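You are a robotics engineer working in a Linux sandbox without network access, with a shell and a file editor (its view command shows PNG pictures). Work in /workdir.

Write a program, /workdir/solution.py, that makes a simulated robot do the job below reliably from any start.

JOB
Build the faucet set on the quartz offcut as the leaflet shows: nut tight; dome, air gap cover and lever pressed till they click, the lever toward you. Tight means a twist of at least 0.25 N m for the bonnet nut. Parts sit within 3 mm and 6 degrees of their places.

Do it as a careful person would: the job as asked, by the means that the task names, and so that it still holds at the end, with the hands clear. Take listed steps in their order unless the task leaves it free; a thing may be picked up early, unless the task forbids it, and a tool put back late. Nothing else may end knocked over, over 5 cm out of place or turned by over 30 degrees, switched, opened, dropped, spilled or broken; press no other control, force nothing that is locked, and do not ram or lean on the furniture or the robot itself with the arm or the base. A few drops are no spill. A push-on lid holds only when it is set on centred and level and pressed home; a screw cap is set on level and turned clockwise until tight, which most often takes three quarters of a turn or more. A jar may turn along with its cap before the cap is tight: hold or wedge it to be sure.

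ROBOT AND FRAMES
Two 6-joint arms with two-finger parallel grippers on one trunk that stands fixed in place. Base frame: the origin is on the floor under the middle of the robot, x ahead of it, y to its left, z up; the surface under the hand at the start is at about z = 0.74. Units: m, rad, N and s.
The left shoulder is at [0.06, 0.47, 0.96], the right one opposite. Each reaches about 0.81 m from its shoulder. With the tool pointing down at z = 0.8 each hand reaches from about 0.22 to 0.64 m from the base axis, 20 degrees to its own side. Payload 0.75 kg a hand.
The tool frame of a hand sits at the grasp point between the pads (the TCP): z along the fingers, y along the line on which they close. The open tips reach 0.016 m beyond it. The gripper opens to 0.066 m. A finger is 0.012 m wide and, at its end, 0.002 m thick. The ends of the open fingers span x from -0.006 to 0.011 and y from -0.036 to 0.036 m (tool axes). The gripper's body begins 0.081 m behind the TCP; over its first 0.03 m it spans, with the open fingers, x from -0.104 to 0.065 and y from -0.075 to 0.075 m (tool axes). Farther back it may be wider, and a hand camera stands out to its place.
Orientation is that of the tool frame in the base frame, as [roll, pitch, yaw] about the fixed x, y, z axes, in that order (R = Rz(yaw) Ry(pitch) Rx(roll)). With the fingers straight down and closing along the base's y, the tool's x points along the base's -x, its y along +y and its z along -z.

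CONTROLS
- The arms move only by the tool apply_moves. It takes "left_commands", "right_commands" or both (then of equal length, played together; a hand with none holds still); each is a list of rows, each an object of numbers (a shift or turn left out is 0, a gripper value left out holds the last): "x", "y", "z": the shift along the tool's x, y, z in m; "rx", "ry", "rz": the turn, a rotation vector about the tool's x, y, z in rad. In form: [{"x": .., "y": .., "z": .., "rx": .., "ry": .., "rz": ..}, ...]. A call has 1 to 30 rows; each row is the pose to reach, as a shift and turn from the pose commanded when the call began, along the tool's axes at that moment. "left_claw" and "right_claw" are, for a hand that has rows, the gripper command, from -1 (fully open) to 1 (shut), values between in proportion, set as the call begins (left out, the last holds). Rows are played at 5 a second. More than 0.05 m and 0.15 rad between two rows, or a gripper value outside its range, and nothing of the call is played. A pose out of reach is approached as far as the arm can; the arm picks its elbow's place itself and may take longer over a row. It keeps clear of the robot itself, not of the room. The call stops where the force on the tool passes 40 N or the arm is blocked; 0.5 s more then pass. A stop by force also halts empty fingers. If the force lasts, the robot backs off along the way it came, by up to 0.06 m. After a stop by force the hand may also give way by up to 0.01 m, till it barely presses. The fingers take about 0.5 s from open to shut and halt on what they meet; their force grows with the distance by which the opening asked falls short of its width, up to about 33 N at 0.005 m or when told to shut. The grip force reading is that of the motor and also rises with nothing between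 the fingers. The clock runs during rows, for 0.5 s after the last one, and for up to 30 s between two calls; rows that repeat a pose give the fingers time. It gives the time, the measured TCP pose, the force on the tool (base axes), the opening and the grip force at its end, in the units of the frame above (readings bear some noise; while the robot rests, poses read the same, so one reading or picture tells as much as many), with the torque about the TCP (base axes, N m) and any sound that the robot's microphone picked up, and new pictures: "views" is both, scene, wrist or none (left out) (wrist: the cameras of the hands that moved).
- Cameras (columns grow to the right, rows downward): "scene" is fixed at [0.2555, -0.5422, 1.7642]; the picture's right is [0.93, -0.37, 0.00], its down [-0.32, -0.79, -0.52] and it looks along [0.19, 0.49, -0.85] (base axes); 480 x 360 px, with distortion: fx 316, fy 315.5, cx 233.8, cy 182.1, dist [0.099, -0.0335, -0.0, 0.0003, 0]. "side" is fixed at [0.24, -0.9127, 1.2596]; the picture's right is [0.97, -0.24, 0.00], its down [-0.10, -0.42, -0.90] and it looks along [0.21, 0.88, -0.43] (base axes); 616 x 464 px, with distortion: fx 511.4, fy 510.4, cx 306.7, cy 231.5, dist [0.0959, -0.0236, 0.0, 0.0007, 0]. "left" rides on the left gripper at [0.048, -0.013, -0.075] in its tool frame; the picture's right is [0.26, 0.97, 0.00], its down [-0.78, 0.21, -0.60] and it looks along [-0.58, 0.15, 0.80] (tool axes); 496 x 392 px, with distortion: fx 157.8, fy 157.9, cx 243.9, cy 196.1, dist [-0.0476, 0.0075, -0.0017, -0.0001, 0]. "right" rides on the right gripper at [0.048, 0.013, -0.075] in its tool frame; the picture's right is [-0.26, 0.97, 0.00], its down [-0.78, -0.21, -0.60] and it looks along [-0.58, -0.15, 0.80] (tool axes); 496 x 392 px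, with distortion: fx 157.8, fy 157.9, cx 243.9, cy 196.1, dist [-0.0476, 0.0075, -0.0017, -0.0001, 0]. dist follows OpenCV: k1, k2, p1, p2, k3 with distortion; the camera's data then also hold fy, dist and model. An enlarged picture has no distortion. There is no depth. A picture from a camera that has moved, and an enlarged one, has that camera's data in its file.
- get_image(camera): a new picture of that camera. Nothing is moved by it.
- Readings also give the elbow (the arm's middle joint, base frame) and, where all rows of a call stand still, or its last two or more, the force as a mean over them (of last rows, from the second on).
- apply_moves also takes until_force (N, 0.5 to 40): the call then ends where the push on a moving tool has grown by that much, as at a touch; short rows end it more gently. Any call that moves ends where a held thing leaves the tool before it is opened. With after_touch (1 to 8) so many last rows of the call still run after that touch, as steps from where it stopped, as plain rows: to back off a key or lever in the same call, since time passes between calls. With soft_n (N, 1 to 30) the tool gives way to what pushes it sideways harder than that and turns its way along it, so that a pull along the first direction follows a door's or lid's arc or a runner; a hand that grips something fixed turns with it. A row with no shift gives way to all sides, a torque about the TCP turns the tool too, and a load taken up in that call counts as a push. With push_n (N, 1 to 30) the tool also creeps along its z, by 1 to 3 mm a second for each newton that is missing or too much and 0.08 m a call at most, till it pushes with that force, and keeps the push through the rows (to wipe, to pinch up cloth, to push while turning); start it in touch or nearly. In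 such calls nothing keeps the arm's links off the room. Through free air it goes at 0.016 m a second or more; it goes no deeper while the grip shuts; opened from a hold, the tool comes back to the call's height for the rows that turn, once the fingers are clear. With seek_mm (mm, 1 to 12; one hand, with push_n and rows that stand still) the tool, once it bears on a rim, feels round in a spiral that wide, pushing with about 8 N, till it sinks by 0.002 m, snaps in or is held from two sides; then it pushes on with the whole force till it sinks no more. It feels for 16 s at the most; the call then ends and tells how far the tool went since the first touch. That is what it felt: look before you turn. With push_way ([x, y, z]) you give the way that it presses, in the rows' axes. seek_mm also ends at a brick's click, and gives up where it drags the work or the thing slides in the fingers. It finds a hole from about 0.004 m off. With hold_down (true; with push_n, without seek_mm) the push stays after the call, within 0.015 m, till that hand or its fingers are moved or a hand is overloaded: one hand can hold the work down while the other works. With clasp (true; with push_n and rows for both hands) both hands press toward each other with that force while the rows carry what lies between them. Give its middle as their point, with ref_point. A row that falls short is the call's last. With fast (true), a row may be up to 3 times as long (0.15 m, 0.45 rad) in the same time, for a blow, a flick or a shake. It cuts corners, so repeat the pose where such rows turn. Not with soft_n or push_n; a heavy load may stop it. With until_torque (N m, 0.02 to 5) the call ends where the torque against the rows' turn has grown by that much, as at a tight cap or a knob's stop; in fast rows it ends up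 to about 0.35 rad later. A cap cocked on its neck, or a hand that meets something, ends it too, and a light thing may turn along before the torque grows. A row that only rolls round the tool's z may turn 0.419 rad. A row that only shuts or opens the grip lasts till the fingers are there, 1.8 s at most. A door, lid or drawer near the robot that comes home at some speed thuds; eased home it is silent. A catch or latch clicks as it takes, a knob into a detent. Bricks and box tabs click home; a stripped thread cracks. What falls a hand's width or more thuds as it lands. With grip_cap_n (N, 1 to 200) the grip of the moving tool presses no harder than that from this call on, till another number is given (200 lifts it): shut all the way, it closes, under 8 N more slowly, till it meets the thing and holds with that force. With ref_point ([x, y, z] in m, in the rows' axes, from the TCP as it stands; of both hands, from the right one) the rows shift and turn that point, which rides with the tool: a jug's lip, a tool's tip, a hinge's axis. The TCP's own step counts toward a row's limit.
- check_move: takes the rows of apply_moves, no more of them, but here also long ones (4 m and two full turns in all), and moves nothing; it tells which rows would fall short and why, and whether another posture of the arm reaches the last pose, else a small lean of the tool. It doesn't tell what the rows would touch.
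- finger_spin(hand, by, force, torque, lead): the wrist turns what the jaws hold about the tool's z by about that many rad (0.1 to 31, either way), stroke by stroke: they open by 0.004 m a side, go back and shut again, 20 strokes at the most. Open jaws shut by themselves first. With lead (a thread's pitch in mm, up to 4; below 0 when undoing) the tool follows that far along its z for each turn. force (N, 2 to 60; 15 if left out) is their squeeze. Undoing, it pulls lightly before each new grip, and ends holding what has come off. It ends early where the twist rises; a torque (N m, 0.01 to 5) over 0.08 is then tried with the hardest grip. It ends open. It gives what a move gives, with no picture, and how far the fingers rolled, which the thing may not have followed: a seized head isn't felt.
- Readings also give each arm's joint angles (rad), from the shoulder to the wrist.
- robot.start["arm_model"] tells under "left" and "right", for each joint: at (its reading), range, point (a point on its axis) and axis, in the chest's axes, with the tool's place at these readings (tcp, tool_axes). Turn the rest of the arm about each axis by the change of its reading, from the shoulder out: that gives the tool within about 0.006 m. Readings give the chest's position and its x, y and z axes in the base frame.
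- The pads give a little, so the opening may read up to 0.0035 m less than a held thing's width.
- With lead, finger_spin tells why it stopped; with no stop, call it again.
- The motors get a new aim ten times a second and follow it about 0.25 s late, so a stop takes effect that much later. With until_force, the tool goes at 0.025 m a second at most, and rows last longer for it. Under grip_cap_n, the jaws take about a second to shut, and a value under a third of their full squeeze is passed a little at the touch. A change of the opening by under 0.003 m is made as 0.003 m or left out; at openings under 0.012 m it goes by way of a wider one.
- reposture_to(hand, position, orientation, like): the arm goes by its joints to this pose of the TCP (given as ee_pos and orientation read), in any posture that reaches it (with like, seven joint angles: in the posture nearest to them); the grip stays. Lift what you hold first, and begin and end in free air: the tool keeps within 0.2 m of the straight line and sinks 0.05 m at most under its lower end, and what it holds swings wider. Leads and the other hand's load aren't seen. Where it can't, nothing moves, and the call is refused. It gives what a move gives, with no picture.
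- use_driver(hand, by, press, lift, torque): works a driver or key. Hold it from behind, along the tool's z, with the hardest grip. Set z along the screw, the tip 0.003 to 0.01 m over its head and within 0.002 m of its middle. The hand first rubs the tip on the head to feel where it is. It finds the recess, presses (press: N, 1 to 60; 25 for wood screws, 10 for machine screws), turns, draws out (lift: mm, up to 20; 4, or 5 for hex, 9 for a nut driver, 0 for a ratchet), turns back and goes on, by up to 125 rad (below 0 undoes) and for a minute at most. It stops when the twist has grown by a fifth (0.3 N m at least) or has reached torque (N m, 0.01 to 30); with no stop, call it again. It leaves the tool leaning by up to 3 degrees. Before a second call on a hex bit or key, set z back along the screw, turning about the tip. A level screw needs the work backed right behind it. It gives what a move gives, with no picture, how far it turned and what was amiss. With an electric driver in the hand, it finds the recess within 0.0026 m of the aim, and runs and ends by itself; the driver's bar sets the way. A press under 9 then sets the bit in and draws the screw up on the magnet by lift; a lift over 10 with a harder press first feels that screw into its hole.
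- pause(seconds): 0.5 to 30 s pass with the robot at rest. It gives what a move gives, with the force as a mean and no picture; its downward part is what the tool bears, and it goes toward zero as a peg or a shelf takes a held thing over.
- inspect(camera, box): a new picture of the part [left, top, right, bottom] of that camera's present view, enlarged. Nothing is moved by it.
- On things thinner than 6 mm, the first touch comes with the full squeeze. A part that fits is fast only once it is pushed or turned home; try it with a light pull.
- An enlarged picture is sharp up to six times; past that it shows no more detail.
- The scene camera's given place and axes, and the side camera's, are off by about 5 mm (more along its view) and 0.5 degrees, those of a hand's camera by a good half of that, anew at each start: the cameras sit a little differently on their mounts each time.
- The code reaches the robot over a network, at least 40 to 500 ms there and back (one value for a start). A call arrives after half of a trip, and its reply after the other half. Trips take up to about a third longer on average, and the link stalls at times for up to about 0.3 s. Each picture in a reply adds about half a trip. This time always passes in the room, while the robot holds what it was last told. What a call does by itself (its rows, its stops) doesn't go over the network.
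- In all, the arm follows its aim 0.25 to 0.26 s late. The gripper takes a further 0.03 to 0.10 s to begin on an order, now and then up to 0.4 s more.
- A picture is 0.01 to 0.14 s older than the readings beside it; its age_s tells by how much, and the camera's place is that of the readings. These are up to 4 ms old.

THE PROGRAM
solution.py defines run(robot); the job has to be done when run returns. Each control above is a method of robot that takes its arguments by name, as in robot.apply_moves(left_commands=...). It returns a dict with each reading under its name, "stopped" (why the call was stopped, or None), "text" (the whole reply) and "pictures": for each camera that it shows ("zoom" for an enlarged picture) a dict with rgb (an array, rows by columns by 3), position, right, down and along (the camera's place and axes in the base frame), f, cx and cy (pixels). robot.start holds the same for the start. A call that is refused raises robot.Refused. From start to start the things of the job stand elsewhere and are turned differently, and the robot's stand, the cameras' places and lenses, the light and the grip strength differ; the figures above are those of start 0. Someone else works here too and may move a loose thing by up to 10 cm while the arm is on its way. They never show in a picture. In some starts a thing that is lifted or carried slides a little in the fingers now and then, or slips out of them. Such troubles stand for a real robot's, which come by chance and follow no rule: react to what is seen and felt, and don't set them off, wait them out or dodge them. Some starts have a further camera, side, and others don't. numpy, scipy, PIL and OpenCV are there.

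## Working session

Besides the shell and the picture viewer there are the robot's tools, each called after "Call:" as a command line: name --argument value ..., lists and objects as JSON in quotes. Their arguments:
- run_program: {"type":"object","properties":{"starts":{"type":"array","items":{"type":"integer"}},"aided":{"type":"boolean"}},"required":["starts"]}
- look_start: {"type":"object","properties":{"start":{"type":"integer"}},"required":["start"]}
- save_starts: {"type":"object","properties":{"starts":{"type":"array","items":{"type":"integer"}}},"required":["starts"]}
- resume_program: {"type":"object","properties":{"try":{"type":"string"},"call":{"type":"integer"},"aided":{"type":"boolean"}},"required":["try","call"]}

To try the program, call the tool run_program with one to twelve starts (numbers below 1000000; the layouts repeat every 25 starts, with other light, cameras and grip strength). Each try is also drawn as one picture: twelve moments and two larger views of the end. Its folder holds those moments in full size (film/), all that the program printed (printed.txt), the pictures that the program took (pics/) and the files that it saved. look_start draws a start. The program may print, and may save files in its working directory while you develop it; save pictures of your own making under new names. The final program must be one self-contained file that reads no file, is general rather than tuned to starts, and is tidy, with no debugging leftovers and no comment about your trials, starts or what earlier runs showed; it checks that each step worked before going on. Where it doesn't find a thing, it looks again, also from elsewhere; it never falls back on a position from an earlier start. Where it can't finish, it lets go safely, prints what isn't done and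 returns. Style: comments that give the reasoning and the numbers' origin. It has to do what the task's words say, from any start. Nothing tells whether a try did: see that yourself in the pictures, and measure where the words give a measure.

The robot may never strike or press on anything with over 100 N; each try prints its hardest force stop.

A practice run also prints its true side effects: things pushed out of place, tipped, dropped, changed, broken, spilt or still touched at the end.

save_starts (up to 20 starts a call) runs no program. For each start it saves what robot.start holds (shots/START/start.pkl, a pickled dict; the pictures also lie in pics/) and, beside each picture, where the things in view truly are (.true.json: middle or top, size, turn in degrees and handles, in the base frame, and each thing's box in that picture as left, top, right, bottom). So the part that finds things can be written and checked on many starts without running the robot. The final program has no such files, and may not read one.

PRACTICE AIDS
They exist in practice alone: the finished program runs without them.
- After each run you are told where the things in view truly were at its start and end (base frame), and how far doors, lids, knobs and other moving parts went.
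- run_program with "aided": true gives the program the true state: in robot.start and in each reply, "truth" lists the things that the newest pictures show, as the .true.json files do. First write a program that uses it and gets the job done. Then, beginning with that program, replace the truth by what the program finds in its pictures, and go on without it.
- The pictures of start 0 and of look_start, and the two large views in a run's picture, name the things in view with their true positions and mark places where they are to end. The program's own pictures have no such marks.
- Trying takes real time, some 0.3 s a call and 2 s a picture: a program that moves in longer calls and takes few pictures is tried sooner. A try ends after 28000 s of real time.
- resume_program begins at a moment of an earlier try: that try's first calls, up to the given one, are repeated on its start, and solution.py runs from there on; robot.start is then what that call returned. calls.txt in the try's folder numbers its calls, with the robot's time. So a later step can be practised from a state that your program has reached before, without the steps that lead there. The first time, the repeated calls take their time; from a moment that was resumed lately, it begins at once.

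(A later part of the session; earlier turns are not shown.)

View /workdir/v/b.png

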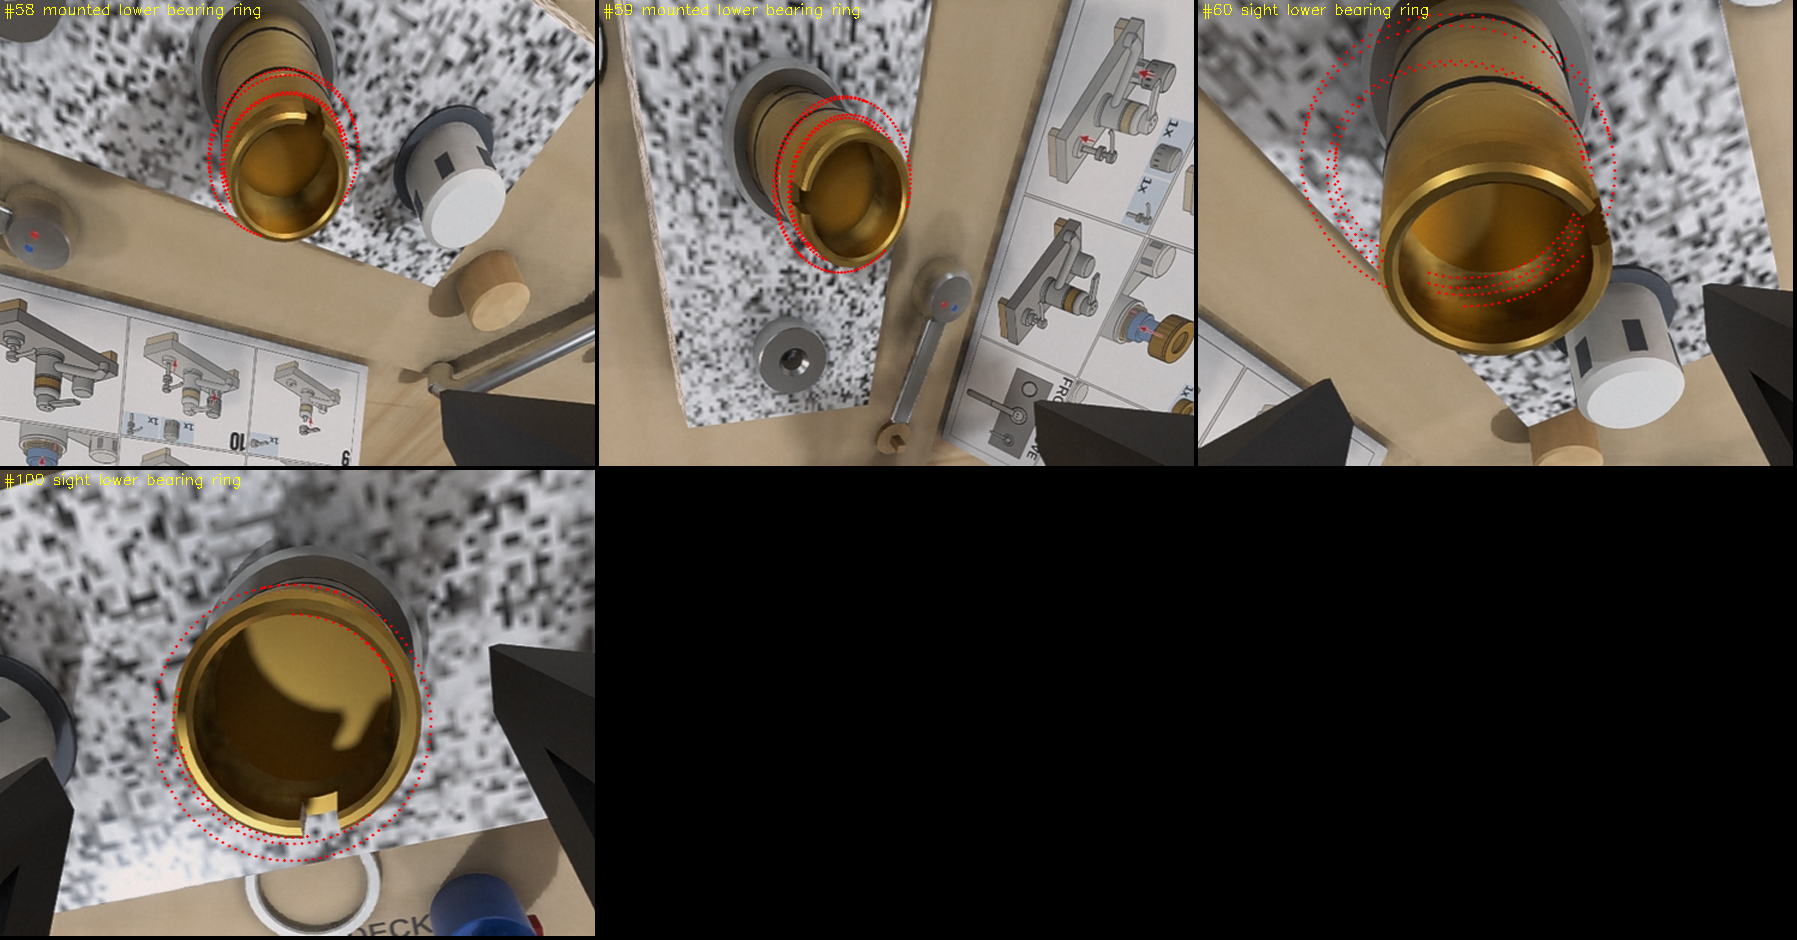

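View /workdir/v/a.png

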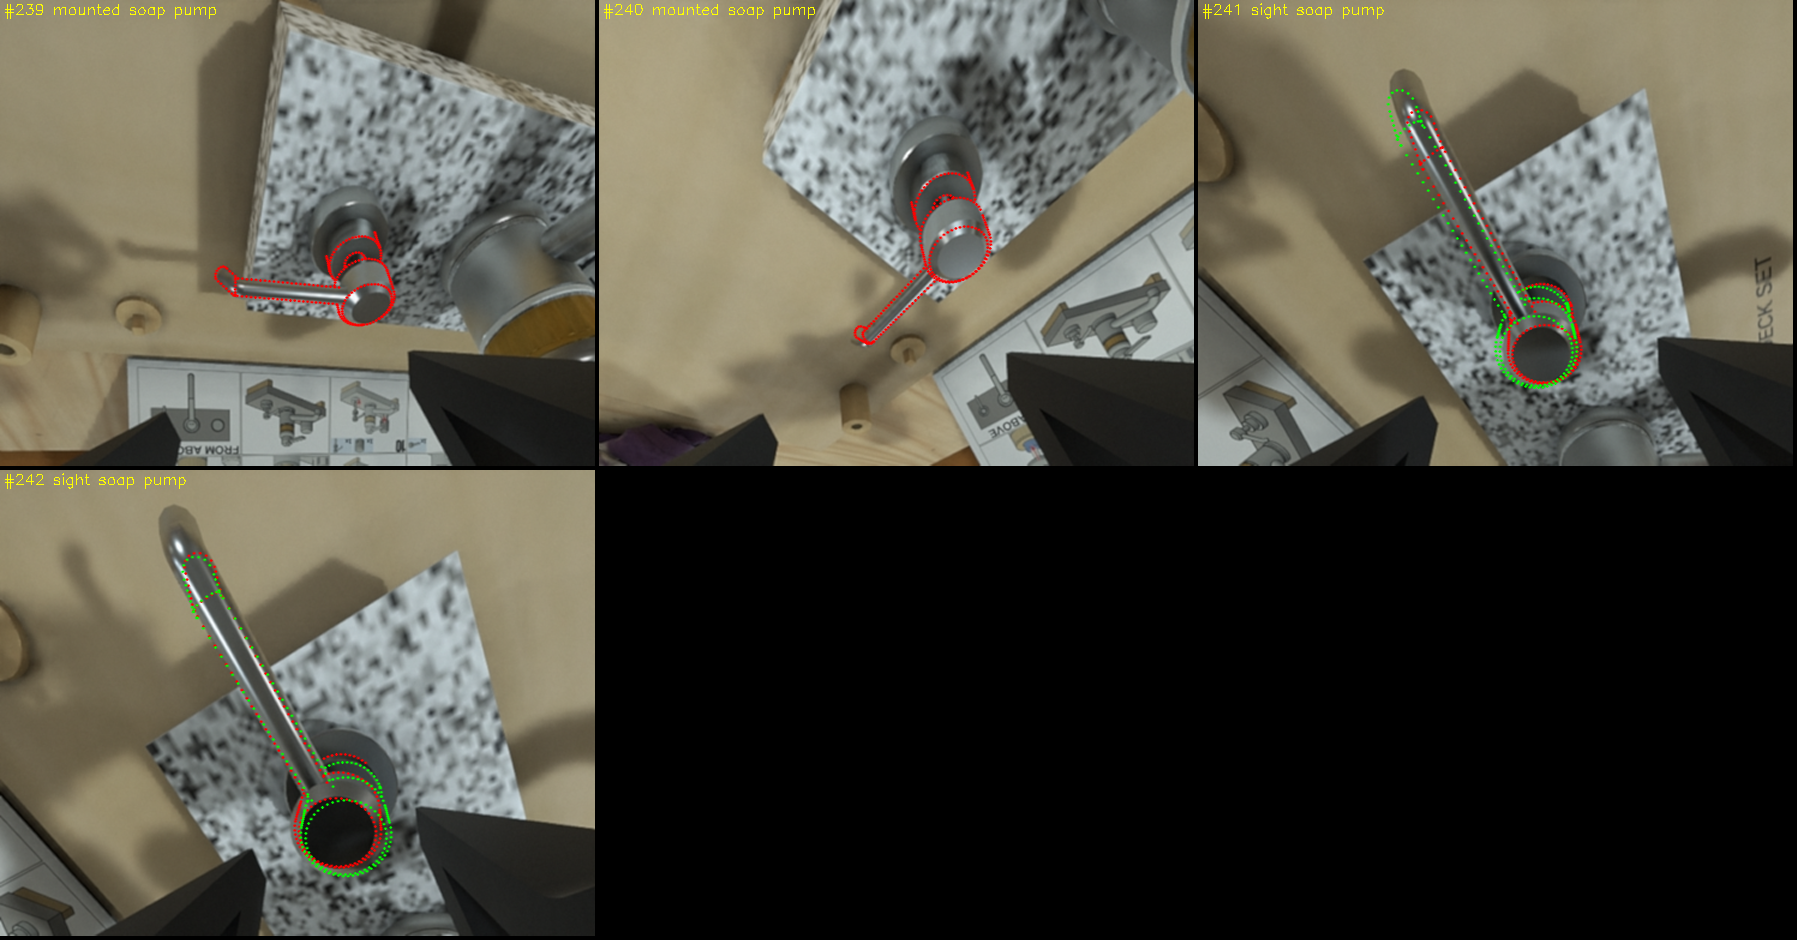

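```bash
cd /workdir; awk -F'[][]' '$2>=745 && $2<=846' runs/025_start244/notes.txt | cut -c1-200; echo; awk -F'[][]' '$2>=815 && $2<=836' runs/025_start233/notes.txt | cut -c1-200; cat src/c_models.py
```

```text
[747] #243 seat air gap cover ev=6.00 slab=[-0.3  0.2  0.9  4.2  1.   1. ]
[749] #244 seat air gap cover ev=14.71 slab=[ 0.1 -0.4 -0.5 -0.7 -3.3 -1.7]
[749] #245 mounted air gap cover ev=13.62 T=[   0.4   -0.2    0.2   -0.    -0.7 -177.1]
[749] #246 mounted air gap cover ev=13.62 T=[   0.4   -0.2    0.2   -0.    -0.7 -177.1]
[749] CHECKPOINT done8 clock=1705.50 cpu=190.92 MB=328
[754]    found shape=PUMP like=1.04 ev=8.05 next=[1.03 1.01 0.90] T=[  70.2 -312.2  -53.6   89.9  -67.7]
[754] #247 identify missing=[]
[754] #248 identify missing=[]
[754]    plan legs=[(right  23 70 [0.00 -95.00] 135 0.40 3.60)]
[754]    plan legs=[(right  23 70 [0.00 -95.00] 135 0.40 3.60)]
[756] #249 sight soap pump ev=7.66 like=1.07 off=[-0.   1.8 -3.2 39.6 -2.5 74. ]
[758] #250 sight soap pump ev=8.93 like=1.12 off=[ 0.3 -0.3 -0.1 40.7 24.6 -3. ]
[768] at grasp off=[  3.6  -1.5   4.6   0.5 -14.6  -3.4]
[768] TROUBLE what=the hand doesn't get to the soap pump
[773] #251 seat spout ev=8.63 slab=[-0.4  0.  -0.6 -0.6  1.  -1.4]
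[775] #252 seat spout ev=9.72 slab=[ 0.3  0.  -0.3 -2.4 -0.2  0.7]
[775] #253 mounted spout ev=8.83 T=[ 2.1  1.3 12.2  1.  -1.  -2.2]
[775] #254 mounted spout ev=8.83 T=[ 2.1  1.3 12.2  1.  -1.  -2.2]
[775] swivel arm=left turn=2.20
[778] #255 sight spout ev=6.44 like=1.03 off=[  1.3  -1.    8.6  -2.3 -38.7  -1.6]
[780] #256 sight spout ev=5.60 like=0.99 off=[ 0.1 -0.1 -0.5  4.7 -1.5 -3.8]
[782] at grasp off=[-0.1 -0.1 -0.9  3.3  2.9 -1.4]
[783] gripped width=20.70 wanted=20.00 force=9.30
[789] #257 seat spout ev=8.41 slab=[-0.4  0.6  0.2  0.6  0.6  1.3]
[791] #258 seat spout ev=8.95 slab=[ 0.5 -1.  -0.2 -1.   0.4 -1.9]
[791] #259 mounted spout ev=8.14 T=[ 2.8  1.  12.6  0.8 -1.5  0.3]
[791] #260 mounted spout ev=8.14 T=[ 2.8  1.  12.6  0.8 -1.5  0.3]
[796]    found shape=PUMP like=1.05 ev=8.71 next=[1.04 1.04 0.84] T=[  69.4 -310.   -43.7   95.   -63.9]
[796] #261 identify missing=[]
[796] #262 identify missing=[]
[796]    plan legs=[(right  25 70 [0.00 -95.00] 90 1.10 3.10)]
[796]    plan legs=[(right  25 70 [0.00 -95.00] 90 1.10 3.10)]
[798] #263 sight soap pump ev=6.53 like=1.13 off=[-0.  -1.5 -5.1  9.1 78.4 -9.4]
[800] #264 sight soap pump ev=7.19 like=1.19 off=[ 0.2  0.2 -0.4 17.8 11.5 -3.9]
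[802] at grasp off=[ 0.2  0.8  0.4 -4.4 -0.1  6.7]
[803] gripped width=24.50 wanted=25.80 force=32.30
[805] #265 held soap pump ev=8.72 off=[ 0.5 -0.5 -0.9  4.7 28.5  8.7] w=24.50
[805]    plan legs=[(right  20 71 [0.00 -95.00] 90 0.00 3.20)]
[805]    plan legs=[(right  20 71 [0.00 -95.00] 90 0.00 3.20)]
[805]    risky risk=0.08 aside=[False True] tight=[ 1. 12.]
[808] #266 held soap pump ev=3.94 off=[ -0.   -0.2   1.2  -2.8 -26.2  -7.7] w=24.50
[808] #267 seat soap pump ev=7.71 slab=[ 0.3  1.3 -1.3 -6.  -6.2  3.4]
[810] settled off=[ 0.5  0.4 -0.2  1.6  0.4  0.4]
[811] down z=14.00 off=[ 0.2 -0.7 -1.9  0.4  4.2 -3.9] F=[1.4 0.9 2.8]
[812] down z=10.00 off=[ 0.1 -1.2 -1.2 -5.7  4.8 -4.1] F=[-1.3 -1.3  4.1]
[813] down z=6.00 off=[ 0.6 -1.5  2.1 -6.7 -1.3 -5.2] F=[-1.5 -4.5  5.9]
[814] #268 held soap pump ev=3.97 off=[ -1.3  -0.5   2.4  -6.5 -26.3  -9.1] w=24.50
[814] #269 seat soap pump ev=5.45 slab=[-0.1 -0.2 -1.  -3.6 -2.3 -1.5]
[815] down z=-3.62 off=[ 1.  -0.7 -1.1 -5.5  1.2  0.1] F=[-4.7 -7.5  5. ]
[816] down z=-13.25 off=[ 1.4 -0.1 -0.5  2.7 -0.4 -9.1] F=[-2.6 -5.2  3.4]
[817] down z=-22.88 off=[ 1.2 -0.6  1.  -1.6 -1.2 -1.1] F=[4.5 2.3 2.8]
[818] down z=-32.50 off=[ 1.4 -0.8  1.   2.2 -1.3 -6.5] F=[-2.9 -5.   3.9]
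[819] press N=5.00 z=29.24 F=[0.1 1.7 2.4] w=24.50
[820] press N=10.00 z=29.40 F=[-0.2  0.6 10.4] w=24.50
[824]    risky risk=-0.10 aside=[True False] tight=[ 8.1 40. ]
[826] #270 seat soap pump ev=5.83 slab=[-0.3 -0.3  0.1  0.9 -0.9 -2.7]
[828] #271 seat soap pump ev=9.84 slab=[ 1.5 -0.  -0.3 -2.3 -3.3 -5.4]
[828] #272 mounted soap pump ev=5.82 T=[  0.2   0.5 -30.7   0.4  -0.7  96.3]
[828] #273 mounted soap pump ev=5.82 T=[  0.2   0.5 -30.7   0.4  -0.7  96.3]
[828] swivel arm=right turn=-96.32
[830] #274 sight soap pump ev=1.60 like=1.00 off=[  6.1  -6.8   2.2  53.3 -55.8  18.5]
[830] TROUBLE what=the soap pump isn't where it was
[834] #275 seat spout ev=7.69 slab=[-1.2 -0.3 -0.5 -3.5 -0.8 -2.7]
[836] #276 seat spout ev=8.16 slab=[-0.4 -0.8  0.4  0.1 -1.3  7.5]
[836] #277 mounted spout ev=7.12 T=[ 2.2  1.2 13.4  0.5 -2.4  0.2]
[836] #278 mounted spout ev=7.12 T=[ 2.2  1.2 13.4  0.5 -2.4  0.2]
[838] #279 seat soap pump ev=5.68 slab=[ 0.9  1.   0.5  2.  -1.9  0.6]
[840] #280 seat soap pump ev=11.12 slab=[-0.4  0.3 -0.6 -0.4 -2.4 -1. ]
[840] #281 mounted soap pump ev=5.72 T=[  0.3   1.2 -31.6   0.8  -1.   97.1]
[840] #282 mounted soap pump ev=5.72 T=[  0.3   1.2 -31.6   0.8  -1.   97.1]
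[840] swivel arm=right turn=-97.10
[842] #283 sight soap pump ev=1.50 like=1.04 off=[ -1.3   5.6  -0.5  55.3   5.  -11.4]
[842] TROUBLE what=the soap pump isn't where it was
[846] #284 seat spout ev=7.09 slab=[-0.3 -0.6 -0.4 -2.5 -0.5  1.2]

[817]    risky risk=-0.27 aside=[True False] tight=[ 7. 40.]
[819] #284 seat soap pump ev=5.65 slab=[-0.2 -0.1 -0.2  2.3 -4.1  2.3]
[821] #285 seat soap pump ev=12.13 slab=[-0.5  0.4  0.3  1.5 -4.   5.8]
[821] #286 mounted soap pump ev=6.08 T=[  1.4   0.5 -31.3  -1.1  -1.2  95.1]
[821] #287 mounted soap pump ev=6.08 T=[  1.4   0.5 -31.3  -1.1  -1.2  95.1]
[821] swivel arm=right turn=-95.09
[823] #288 sight soap pump ev=2.16 like=1.11 off=[ -2.8  -2.1  -2.1 -46.1  35.5 -38.1]
[823] TROUBLE what=the soap pump isn't where it was
[827] #289 seat spout ev=7.79 slab=[-0.  -0.6 -0.2  0.9  0.6  2. ]
[829] #290 seat spout ev=8.53 slab=[ 0.2 -0.2  0.1 -0.2 -0.3 -0.7]
[829] #291 mounted spout ev=9.86 T=[ 2.3 -0.2 12.1 -0.5 -1.3 -0.8]
[829] #292 mounted spout ev=9.86 T=[ 2.3 -0.2 12.1 -0.5 -1.3 -0.8]
[831] #293 seat soap pump ev=5.95 slab=[ 0.1  0.4  0.3  5.7 -3.2 -4.7]
[833] #294 seat soap pump ev=10.32 slab=[ 0.1  0.6  0.3  2.3 -3.9  3.2]
[833] #295 mounted soap pump ev=5.93 T=[  0.8  -0.1 -32.   -1.2   0.1  94.9]
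[833] #296 mounted soap pump ev=5.93 T=[  0.8  -0.1 -32.   -1.2   0.1  94.9]
[833] swivel arm=right turn=-94.89
[835] #297 sight soap pump ev=1.51 like=1.08 off=[ -3.8   1.7   2.3  30.7  40.5 -33.8]
[835] TROUBLE what=the soap pump isn't where it was


# ----------------------------------------------------------------------------
# The kit, in mm, as measured in enlarged pictures. A part's frame has its
# origin on the axis at the bottom, z up, and its front (tube, key, handle,
# nozzle) toward -x: the way it stands in the finished set.
# ----------------------------------------------------------------------------

FINE = 1.5 * MM

BASE_RING = Shape(Turned("chrome", [(21.9, 0, 0.7), (29, 0, 0.7), (29, 5), (26.8, 9.8, 1), (21.9, 9.8, 1)], step=FINE))
BEARING_RING = Shape(Turned("white", [(21.9, 0, 1), (27, 0, 1), (27, 3.2, 0.3), (26.2, 4), (22.9, 4, 0.3),
                                      (21.9, 3, 1)], step=FINE))
RINGS = BASE_RING, BEARING_RING
SPOUT = Shape(Turned("chrome", [(22, 0, 0.5), (27, 0, 1), (27, 48, 1), (22, 48, 1)]),
              rod("chrome", 10, (-25, 0, 20.4), (-167, 0, 73)), rod("chrome", 10, (-164, 0, 75), (-180, 0, 64)),
              Turned("chrome", [(0, 44.7), (11, 44.7, 1), (11, 64, 0.5), (0, 64)], at=(-180, 0, 0)))
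CARTRIDGE = Shape(Turned("blue", [(0, 0), (15.9, 0, 0.5), (17.35, 1.5), (17.35, 35.3, 0.7), (15.4, 36.6, 0.3),
                                  (12.45, 36.6, 0.7), (12.45, 53.7, 0.7), (10.5, 55.2, 0.3), (0, 55.2)], step=FINE),
                  block("white", (-4.4, 4.4), (-4.4, 4.4), (55.2, 73), step=FINE),
                  Hull("red", [(x, side * y, z) for x in (-20.5, -17) for side in (1, -1)
                               for y, z in ((0.8, 12), (2.6, 16), (2.6, 24.5))], step=FINE))
NUT = Shape(Turned("brass", [(22, 0, 1), (26.35, 0, 1), (26.35, 24, 1), (13, 24, 1), (13, 20, 0.5), (22, 20)],
                   step=FINE))
DOME = Shape(Turned("chrome", [(22, 0, 1), (26.2, 0, 1), (26.2, 8), (24.1, 11.5), (21, 13.2), (13.2, 14.2, 1),
                               (13.2, 0, 0.3)], step=FINE))
LEVER = Shape(Turned("chrome", [(0, 0), (19.5, 0, 1), (19.5, 19), (16, 24.6, 1), (0, 24.6)]),
              Hull("chrome", [(x, y, z - d) for x, z in ((-17, 21.2), (-97, 34)) for y in (-8.1, 8.1) for d in (0, 6)]))
COVER = Shape(Turned("chrome", [(0, 44), (20.1, 44), (20.1, 0), (22.5, 0, 1), (22.5, 46), (20.1, 52, 1), (0, 52)]),
              Turned("dark", [(0, 43), (19.5, 43), (19.5, 0, 1), (20, 0), (20, 44), (0, 44)]))
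PUMP = Shape(Turned("white", [(0, 0), (3.1, 0), (5.6, 2.5), (5.6, 44.5), (0, 44.5)], step=FINE),
             Turned("chrome", [(0, 44.5), (12.9, 44.5, 1), (12.9, 59, 1), (5.1, 59, 0.7), (5.1, 75, 0.7),
                               (12.9, 75, 1), (12.9, 88), (11.4, 89.5, 1), (0, 89.5)], step=FINE),
             rod("chrome", 3.5, (-12, 0, 84), (-60, 0, 82)), rod("chrome", 3.3, (-59, 0, 83), (-66, 0, 74)))

# The slab with what is fixed to it: the faucet body, the air gap's stub and
# the soap flange. The origin is on the body's axis in the slab's top face.
SIDE = 95
SLAB = Shape(block("quartz", (-60, 60), (-140, 140), (-30, 0), step=4 * MM),
             Turned("brass", [(0, 0), (21.1, 0, 1), (21.1, 17.9, 1), (21.1, 20.1, 1), (21.1, 46.9, 1), (21.1, 49.1, 1),
                              (21.1, 74.5), (19.6, 76, 0.7), (19, 76, 0.7), (17.8, 74.8, 0.5), (17.8, 51), (0, 51)]),
             Turned("white", [(0, 0), (24, 0, 1), (24, 3, 0.5), (18.6, 3, 1), (18.6, 39, 0.5), (15.5, 42, 0.3),
                              (0, 42)], at=(0, SIDE, 0)),
             Turned("chrome", [(0, 0), (19.4, 0, 1), (19.4, 14, 1), (8.7, 14, 1), (6, 11.5, 1), (6, 1), (0, 1)],
                    at=(0, -SIDE, 0)))


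def peg(x, y, radius, height):
    return Turned("wood", [(0, -55), (radius, -55, 0.5), (radius, height - 55, 1), (0, height - 55)], (x, y, 0),
                  step=3 * MM)


# The kit board under the slab, with its stands, in the slab's frame.
BOARD_X, BOARD_Y, BOARD_TOP, TABLE_TOP, TABLE_EDGE = (-150, 170), (-440, 440), -55.5, -67.5, -290
BOARD = Shape(block("wood", BOARD_X, BOARD_Y, (TABLE_TOP, BOARD_TOP), step=8 * MM))
RING_PEGS = np.array([(-75, y, -48) for y in (215, 300, 385)])      # where a ring rests on a peg's shoulder
LEVER_PEG = np.array([120, -215, -50])
STANDS = Shape(peg(70, 215, 20.5, 33), peg(70, 395, 11.5, 44), peg(120, -215, 16, 5), peg(120, -215, 5, 18),
               peg(120, -300, 16, 43), *(peg(x, y, r, h) for x, y, _ in RING_PEGS for r, h in ((24, 7), (20, 11))))
# The A3 leaflet leans back on its easel, somewhere along the back of the board.
LEAFLET = Shape(Hull("white", [(x, y, z) for x, z in ((188, -67), (340, 200), (400, -67)) for y in (-213, 213)],
                     step=8 * MM))


# ----------------------------------------------------------------------------
# The gripper, in mm along the tool's axes, from the task's figures and from
# pictures that one hand took of the other
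# ----------------------------------------------------------------------------

WIDEST = 0.066
# Cuts through a finger: z, the span in x, and the span in y beyond half the opening.
FINGER_CUTS = [(16, (-1.3, 8.4), (0.2, 1.9)), (-20, (-13.6, 16.5), (3.3, 15.6)), (-36, (-24, 20), (4, 22)),
               (-52, (-33, 30), (5, 26)), (-75, (-26, 21), (6, 25))]
PAD = np.array([3.5, 0, 8]) * MM       # the middle of a fingertip's solid end
PINCH = np.array([5, 0, 13]) * MM      # where the tapered fingers bear on a part


@lru_cache(maxsize=64)
def fingers(opening_mm, cuts=len(FINGER_CUTS)):
    return Shape(*(Hull("black", [(x, side * (opening_mm / 2 + y), z) for z, xs, ys in pair for x in xs for y in ys],
                        crease=0, step=(1 if cuts == 2 else 6) * MM)
                   for side in (1, -1) for pair in zip(FINGER_CUTS, FINGER_CUTS[1:cuts])))


TIPS = Shape(*fingers(round(WIDEST / MM), 2).solids)
TIPS.edges = TIPS.edges[TIPS.edges[:, 2] > -17 * MM]        # without the cut where the model ends


@lru_cache(maxsize=2)
def palm(camera_side):
    """The rail, the wrist, the hand camera on its stalk and the bracket opposite."""
    coarse = dict(step=10 * MM)
    return Shape(block("black", (-30, 20), (-75, 75), (-105, -75), **coarse),
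                 block("black", (-34, 30), (-35, 35), (-215, -105), **coarse),
                 block("black", (20, 65), (-2 * camera_side, 32 * camera_side), (-96, -68), **coarse),
                 block("black", (-125, -30), (-26, 26), (-148, -92), **coarse))
```

```bash
cd /workdir; cat src/d_vision.py
```

```text
# ----------------------------------------------------------------------------
# Pictures, and fitting a solid's edges to them
# ----------------------------------------------------------------------------

SLOPE_UNIT = np.float32(1e-4)      # slopes of brightness are kept as 16-bit multiples of this


def sample(image, pixels):
    """The image's values at pixels (..., 2), interpolated."""
    flat = pixels.reshape(-1, 2).astype(np.float32)
    padded = np.vstack([flat, np.zeros((-len(flat) % 512 or 512, 2), np.float32)]).reshape(-1, 512, 2)
    values = cv2.remap(image, padded, None, cv2.INTER_LINEAR, borderMode=cv2.BORDER_REPLICATE)
    return values.reshape(-1, *image.shape[2:])[:len(flat)].reshape(pixels.shape[:-1] + image.shape[2:])


def ramp(x, low, high):
    return np.clip((x - low) / (high - low), 0, 1)


def mirrors_wood(normals, rays):
    """Where chrome shows the table or the furniture; elsewhere it shows the grey room."""
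    return rays[..., 2] - 2 * np.sum(rays * normals, -1) * normals[..., 2] < 0.35


class Camera:
    """An undistorted camera. Its pose has x to the right, y down and z along
    the view; `scene` lists what may hide other things."""

    def __init__(self, T, f, centre, size):
        self.T, self.f, self.centre, self.size, self.scene = T, f, np.array(centre), np.array(size), []

    @property
    def eye(self):
        return self.T[:3, 3]

    def project(self, points):
        local = (points - self.eye) @ self.T[:3, :3]
        return self.centre + self.f * local[..., :2] / np.maximum(local[..., 2:], 1e-4)

    def rays(self, pixels):
        flat = (pixels - self.centre) / self.f
        return np.concatenate([flat, np.ones_like(flat[..., :1])], -1) @ self.T[:3, :3].T

    def at_height(self, pixels, z):
        """The points at the height z that show at these pixels."""
        rays = self.rays(pixels)
        return self.eye + rays * ((z - self.eye[2]) / np.minimum(rays[..., 2], -0.05))[..., None]

    def inside(self, pixels, border=2):
        return np.all((pixels > border) & (pixels < self.size - 1 - border), -1)

    def seen(self, shape, T, points, outward):
        # Lifted off their own surface, so that this can't hide them.
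        lifted = points + 0.2 * MM * outward + 0.5 * MM * unit(self.eye - points)
        return unhidden(self.eye, lifted, [(shape, T)] + self.scene)

    def contour(self, shape, T, limit=500):
        """The shape's visible edges: points, pixels, unit normals in the
        picture (outward on the outline), weights and rows in shape.edges."""
        E = shape.edges
        to_eye = (self.eye - T[:3, 3]) @ T[:3, :3] - E[:, :3]
        front_a, front_b = (np.einsum("ij,ij->i", to_eye, E[:, k:k + 3]) > 0 for k in (6, 9))
        weight = np.where(front_a != front_b, np.maximum(E[:, 12], 0.7), E[:, 12] * front_a)
        rows = np.flatnonzero(weight > 0)
        rows = rows[self.inside(self.project(apply(T, E[rows, :3])))]
        rows = rows[::1 + len(rows) // (2 * limit)]
        outward = unit(E[rows, 6:9] + E[rows, 9:12]) @ T[:3, :3].T
        points = apply(T, E[rows, :3])
        clear = self.seen(shape, T, points, outward)
        rows, points, outward = rows[clear], points[clear], outward[clear]
        pixels = self.project(points)
        along = unit(self.project(points + 1e-4 * E[rows, 3:6] @ T[:3, :3].T) - pixels)
        normals = along[:, ::-1] * [1, -1]
        flipped = np.einsum("ij,ij->i", normals, self.project(points + 1e-4 * outward) - pixels) < 0
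        return points, pixels, np.where(flipped[:, None], -normals, normals), weight[rows], rows

    def surface(self, shape, T):
        """The visible rows of shape.skin, placed at T, and the area that each shows the camera."""
        skin = transformed(shape.skin, T)
        facing = np.einsum("ij,ij->i", unit(self.eye - skin[:, :3]), skin[:, 3:6])
        rows = np.flatnonzero((facing > 0.15) & self.inside(self.project(skin[:, :3])))
        rows = rows[self.seen(shape, T, skin[rows, :3], skin[rows, 3:6])]
        return rows, skin[rows], facing[rows] * skin[rows, 6]


class Picture(Camera):
    """An enlarged (hence undistorted) picture."""

    def __init__(self, data):
        axes = Rotation.from_matrix(np.column_stack([data["right"], data["down"], data["along"]])).as_matrix()
        super().__init__(pose(data["position"], axes), data["f"], (data["cx"], data["cy"]), data["rgb"].shape[1::-1])
        self.rgb = data["rgb"]
        # Ratios make contrast independent of the exposure. Shadows change only
        # the first of the three tones, so the two colour tones count for more.
        smooth = cv2.GaussianBlur(data["rgb"].astype(np.float32), (0, 0), 1.1) + 12
        mix = np.float32([[1 / 3, 1 / 3, 1 / 3], [1, 0, -1], [-0.5, 1, -0.5]])
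        level = cv2.GaussianBlur(smooth, (0, 0), 5)
        self.slopes = [np.int16(cv2.Sobel(smooth, cv2.CV_32F, i, 1 - i, scale=1 / 8) / level @ mix.T * [1, 1.5, 1.5] / SLOPE_UNIT)
                       for i in (1, 0)]
        # Colours are taken relative to the wood, which cancels the camera's cast.
        # From there grey lies at -0.28 in warmth, brass at 0.55 and blue at -1.1.
        tones = np.log(smooth) @ mix.T
        wood = tones[(tones[..., 0] > 4) & (tones[..., 1] > 0.14) & (tones[..., 1] < 0.6)]
        light, warm, green = np.moveaxis(tones - np.float32(np.median(wood, 0) if len(wood) > 2000 else [0, 0.3, 0.06]), -1, 0)
        grey = ramp(-warm, 0.08, 0.2) * ramp(warm, -0.7, -0.5) * ramp(np.abs(green + 0.04), 0.14, 0.08)
        # White plastic is brighter than the wood beside it, in the same shade; chrome only where it glints.
        wooden = ramp(np.abs(warm), 0.15, 0.08) + 1e-3
        white = grey * ramp(light - cv2.blur(light * wooden, (31, 31)) / cv2.blur(wooden, (31, 31)), 0, 0.15)
        self.colours = np.array([grey - 0.3 * white, 0.4 * grey + 0.6 * white,
                                 ramp(warm, 0.22, 0.36) * ramp(green, 0.05, 0.1),
                                 ramp(-warm, 0.5, 0.7) * ramp(green, -0.26, -0.18),
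                                 ramp(-green, 0.15, 0.3) * ramp(warm, -0.35, -0.1), ramp(-light, 0.6, 1)], np.float16)
        self.free = np.ones(light.shape, bool)

    @cached_property
    def layers(self):
        """For edges square to each of 8 directions, how much more of one each pixel shows than those round it."""
        dx, dy = (slope * SLOPE_UNIT for slope in self.slopes)
        slopes = [norm(dx * np.cos(a) + dy * np.sin(a)) for a in np.arange(8, dtype=np.float32) * np.pi / 8]
        strengths = [np.maximum(across - slopes[k - 4], 0) / (across + 0.02) for k, across in enumerate(slopes)]
        layers = np.array([cv2.GaussianBlur(s, (0, 0), 1.3) - cv2.blur(s, (25, 25)) for s in strengths], np.float16)
        return np.pad(layers[:, 1:-1, 1:-1], ((0, 0), (1, 1), (1, 1)))

    def claim(self, scene):
        """Sets aside the pixels that known things cover, so that nothing else is seen in them."""
        coarse = np.stack(np.meshgrid(*(np.arange(0.5, n, 2) for n in self.size)), -1)
        free = unhidden(self.eye, self.eye + 2 * self.rays(coarse.reshape(-1, 2)), scene).reshape(coarse.shape[:2])
        self.free &= cv2.resize(cv2.erode(free.astype(np.uint8), None), tuple(self.size.tolist())) > 0
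        self.colours *= self.free

    def colouring(self, shape, T):
        """The visible area of each colour, and how much of it shows that colour."""
        rows, skin, facing = self.surface(shape, T)
        facing[shape.chrome[rows] & mirrors_wood(skin[:, 3:6], unit(skin[:, :3] - self.eye))] = 0
        u, v = self.project(skin[:, :3]).round().astype(int).T
        found = self.colours[shape.colours[rows], v, u]
        return np.array([np.bincount(shape.colours[rows], weights, DARK + 1) for weights in (facing, facing * found)], float)

    def edges_across(self, pixels, normals, reach):
        """Along each normal, the offsets of the edges that run square to it,
        and their strengths from 0 to 1."""
        offsets = np.arange(-reach - 1, reach + 2)
        at = pixels[:, None] + offsets[:, None] * normals[:, None]
        dx, dy = (sample(slope, at) * SLOPE_UNIT for slope in self.slopes)
        nx, ny = normals[:, 0, None, None], normals[:, 1, None, None]
        across, along = norm(dx * nx + dy * ny), norm(dy * nx - dx * ny)
        before, here, after = across[:, :-2], across[:, 1:-1], across[:, 2:]
        peak = (here >= before) & (here > after) & self.inside(at[:, 1:-1], 1)
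        # Grain gives about 0.005 a pixel, chrome's side against the board 0.02.
        square = np.maximum(here - 2 * along[:, 1:-1], 0)
        strength = peak * square / (here + 0.02)
        fraction = 0.5 * (before - after) / np.minimum(before - 2 * here + after, -1e-9)
        keep = np.argsort(-strength, 1)[:, :6]
        return (np.take_along_axis(offsets[1:-1] + np.clip(fraction, -0.5, 0.5), keep, 1),
                np.take_along_axis(strength, keep, 1))

    def motion(self, points, normals, pivot):
        """Pixels along the normals for a small shift and turn about the pivot."""
        local = (points - self.eye) @ self.T[:3, :3]
        g = np.column_stack([normals, -np.einsum("ij,ij->i", normals, local[:, :2]) / local[:, 2]])
        g = (g * self.f / local[:, 2:]) @ self.T[:3, :3].T
        return np.hstack([g, np.cross(points - pivot, g)])

    def support(self, shape, T, width=1.5):
        """How much of the shape's contour lies on edges (0 to 1), and how many
        samples of it are in sight."""
        _, pixels, normals, weight, _ = self.contour(shape, T)
        if len(pixels) < 8:
            return 0.0, len(pixels)
        offsets, strength = self.edges_across(pixels, normals, int(3 * width))
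        found = (strength * np.exp(-0.5 * (offsets / width) ** 2)).max(1)
        return float(found @ weight / weight.sum()), len(pixels)

    def evidence(self, shape, T, shifts):
        """How much speaks for the shape being at T, moved by each of the shifts:
        about 1 for every 80 pixels of contour that lie on a plain edge."""
        points, pixels, normals, weight, _ = self.contour(shape, T, 120)
        # An edge counts once, however many rims of a part seen edge-on crowd onto it.
        apart = pixels[:, None] - pixels
        nearness = (apart ** 2).sum(-1) / 8 ** 2 + (apart * normals).sum(-1) ** 2 / 2 ** 2
        weight = weight / (np.exp(-0.5 * nearness) * (normals @ normals.T) ** 2).sum(1)
        local, shifts = (np.float32(x @ self.T[:3, :3]).T for x in (points - self.eye, shifts))
        x, y, z = local[:, None] + shifts[..., None]
        # What leaves the picture meets its rim, where the layers are empty.
        u, v = (np.clip(w / z * np.float32(self.f) + np.float32(middle + 0.5), 0, size - 1).astype(np.int32)
                for w, middle, size in zip((x, y), self.centre, self.size))
        return self.layers[np.round(bearing(normals) / np.pi * 8).astype(int) % 8, v, u] @ weight

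    def align(self, shape, T, reach):
        """T, shifted across the view by up to so many pixels to put its contour on edges."""
        _, pixels, normals, weight, _ = self.contour(shape, T, 150)
        if not len(pixels):
            return T
        shifts = np.mgrid[-reach:reach + 1:2, -reach:reach + 1:2].reshape(2, -1).T
        at = pixels + shifts[:, None]
        dx, dy = (sample(cv2.GaussianBlur(slope, (0, 0), 1.5), at) * SLOPE_UNIT for slope in self.slopes)
        nx, ny = normals[:, :1], normals[:, 1:]
        across, along = norm(dx * nx + dy * ny), norm(dy * nx - dx * ny)
        best = shifts[np.argmax(((across - along) / (across + along + 0.015) * self.inside(at)) @ weight)]
        return moved(T, self.T[:3, :2] @ best * ((apply(T, shape.middle) - self.eye) @ self.T[:3, 2]) / self.f)


def doubt(shift, turn):
    """Information matrix for standard deviations (a number or one an axis)."""
    return np.diag(1 / np.r_[np.broadcast_to(shift, 3), np.broadcast_to(turn, 3)] ** 2)


def doubt_about(frame, T, shift, turn):
    """Like doubt, for the pose T, but with shifts and turns taken in another frame."""
    lever = np.eye(6)
    lever[:3, 3:] = np.cross(np.eye(3), frame[:3, 3] - T[:3, 3]).T
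    lever = np.kron(np.eye(2), frame[:3, :3].T) @ lever
    return lever.T @ doubt(shift, turn) @ lever


def fit(pictures, shape, T, prior, widths=(8, 4, 2, 1.2), expected=None):
    """Moves the pose T till the shape's contours lie on the pictures' edges.

    Each contour point is drawn to the edges near it, within a width (pixels)
    that shrinks round by round; the prior ties the pose to the expected one.
    Returns the pose and its information matrix.
    """
    expected = T if expected is None else expected
    information = prior
    for width in widths:
        parts = []
        for picture in pictures:
            points, pixels, normals, weight, _ = picture.contour(shape, T)
            if len(points):
                # Neighbouring samples share their errors: a picture counts as 60 of them.
                parts.append((picture.motion(points, normals, T[:3, 3]), weight * min(1, 60 / weight.sum()),
                              *picture.edges_across(pixels, normals, int(2.5 * width) + 2)))
        if not parts:
            break
        J, weight, offsets, strength = (np.concatenate(column) for column in zip(*parts))
        away, step = difference(T, expected), np.zeros(6)
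        for w in np.linspace(width, max(0.55 * width, 1.0), 6):
            pull = strength ** 2 * np.exp(-0.5 * ((offsets - (J @ step)[:, None]) / w) ** 2)
            total = pull.sum(1)
            trust = weight * total / (total + 0.12) / (0.5 * w) ** 2
            information = prior + J.T @ (trust[:, None] * J)
            step = np.linalg.solve(information, J.T @ (trust * (pull * offsets).sum(1) / (total + 1e-9)) - prior @ away)
        T = moved(T, step[:3], step[3:])
    return T, information


def fanned(unit_turn, reach, count):
    """Turns either way as far as the reach: fine below the unit, ever coarser beyond."""
    return unit_turn * np.sinh(np.linspace(-1, 1, count) * np.arcsinh(reach / unit_turn))


def hunt(pictures, shape, expected, prior, poses, reaches, axes=np.eye(3), loyalty=0.5):
    """The pose that pictures bear out best, and the evidence for it.

    Each of the poses is tried with all shifts up to the reaches along the
    axes, and the best few tries are fitted. Straying from the expected pose
    costs only a logarithm, times the loyalty: things are mostly where they
    were, but what has slipped may have gone far.
    """
    def square(deviations):
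        return np.sum(deviations @ prior * deviations, -1)

    def evidence(poses, shifts):
        return np.array([sum(picture.evidence(shape, T, shifts) for picture in pictures) for T in poses])

    rates = np.vstack([picture.motion(*picture.contour(shape, expected)[:3:2], 0)[:, :3] @ axes for picture in pictures])
    if not len(rates):
        return expected, 0.0
    # From one shift to the next the contour moves by 2 pixels.
    counts = 1 + 2 * np.ceil(np.sqrt((rates ** 2).mean(0)) * reaches / 2).astype(int)
    shifts = np.stack(np.meshgrid(*map(np.linspace, -np.array(reaches), reaches, counts)), -1).reshape(-1, 3) @ axes.T
    deviations = np.array([difference(T, expected) for T in poses])[:, None] + np.pad(shifts, ((0, 0), (0, 3)))
    scores = evidence(poses, shifts) - loyalty * np.log1p(square(deviations))
    fits = [fit(pictures, shape, expected, prior, (10, 6, 4, 2, 1.2))[0]]
    for _ in range(4):
        i, j = np.unravel_index(scores.argmax(), scores.shape)
        scores[square(deviations - deviations[i, j]) < 3 ** 2] = -np.inf
        fits.append(fit(pictures, shape, moved(poses[i], shifts[j]), prior, (3, 2, 1.2))[0])
    found = evidence(fits, np.zeros((1, 3)))[:, 0]
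    best = np.argmax(found - loyalty * np.log1p(square(np.array([difference(T, expected) for T in fits]))))
    return fits[best], found[best]
```

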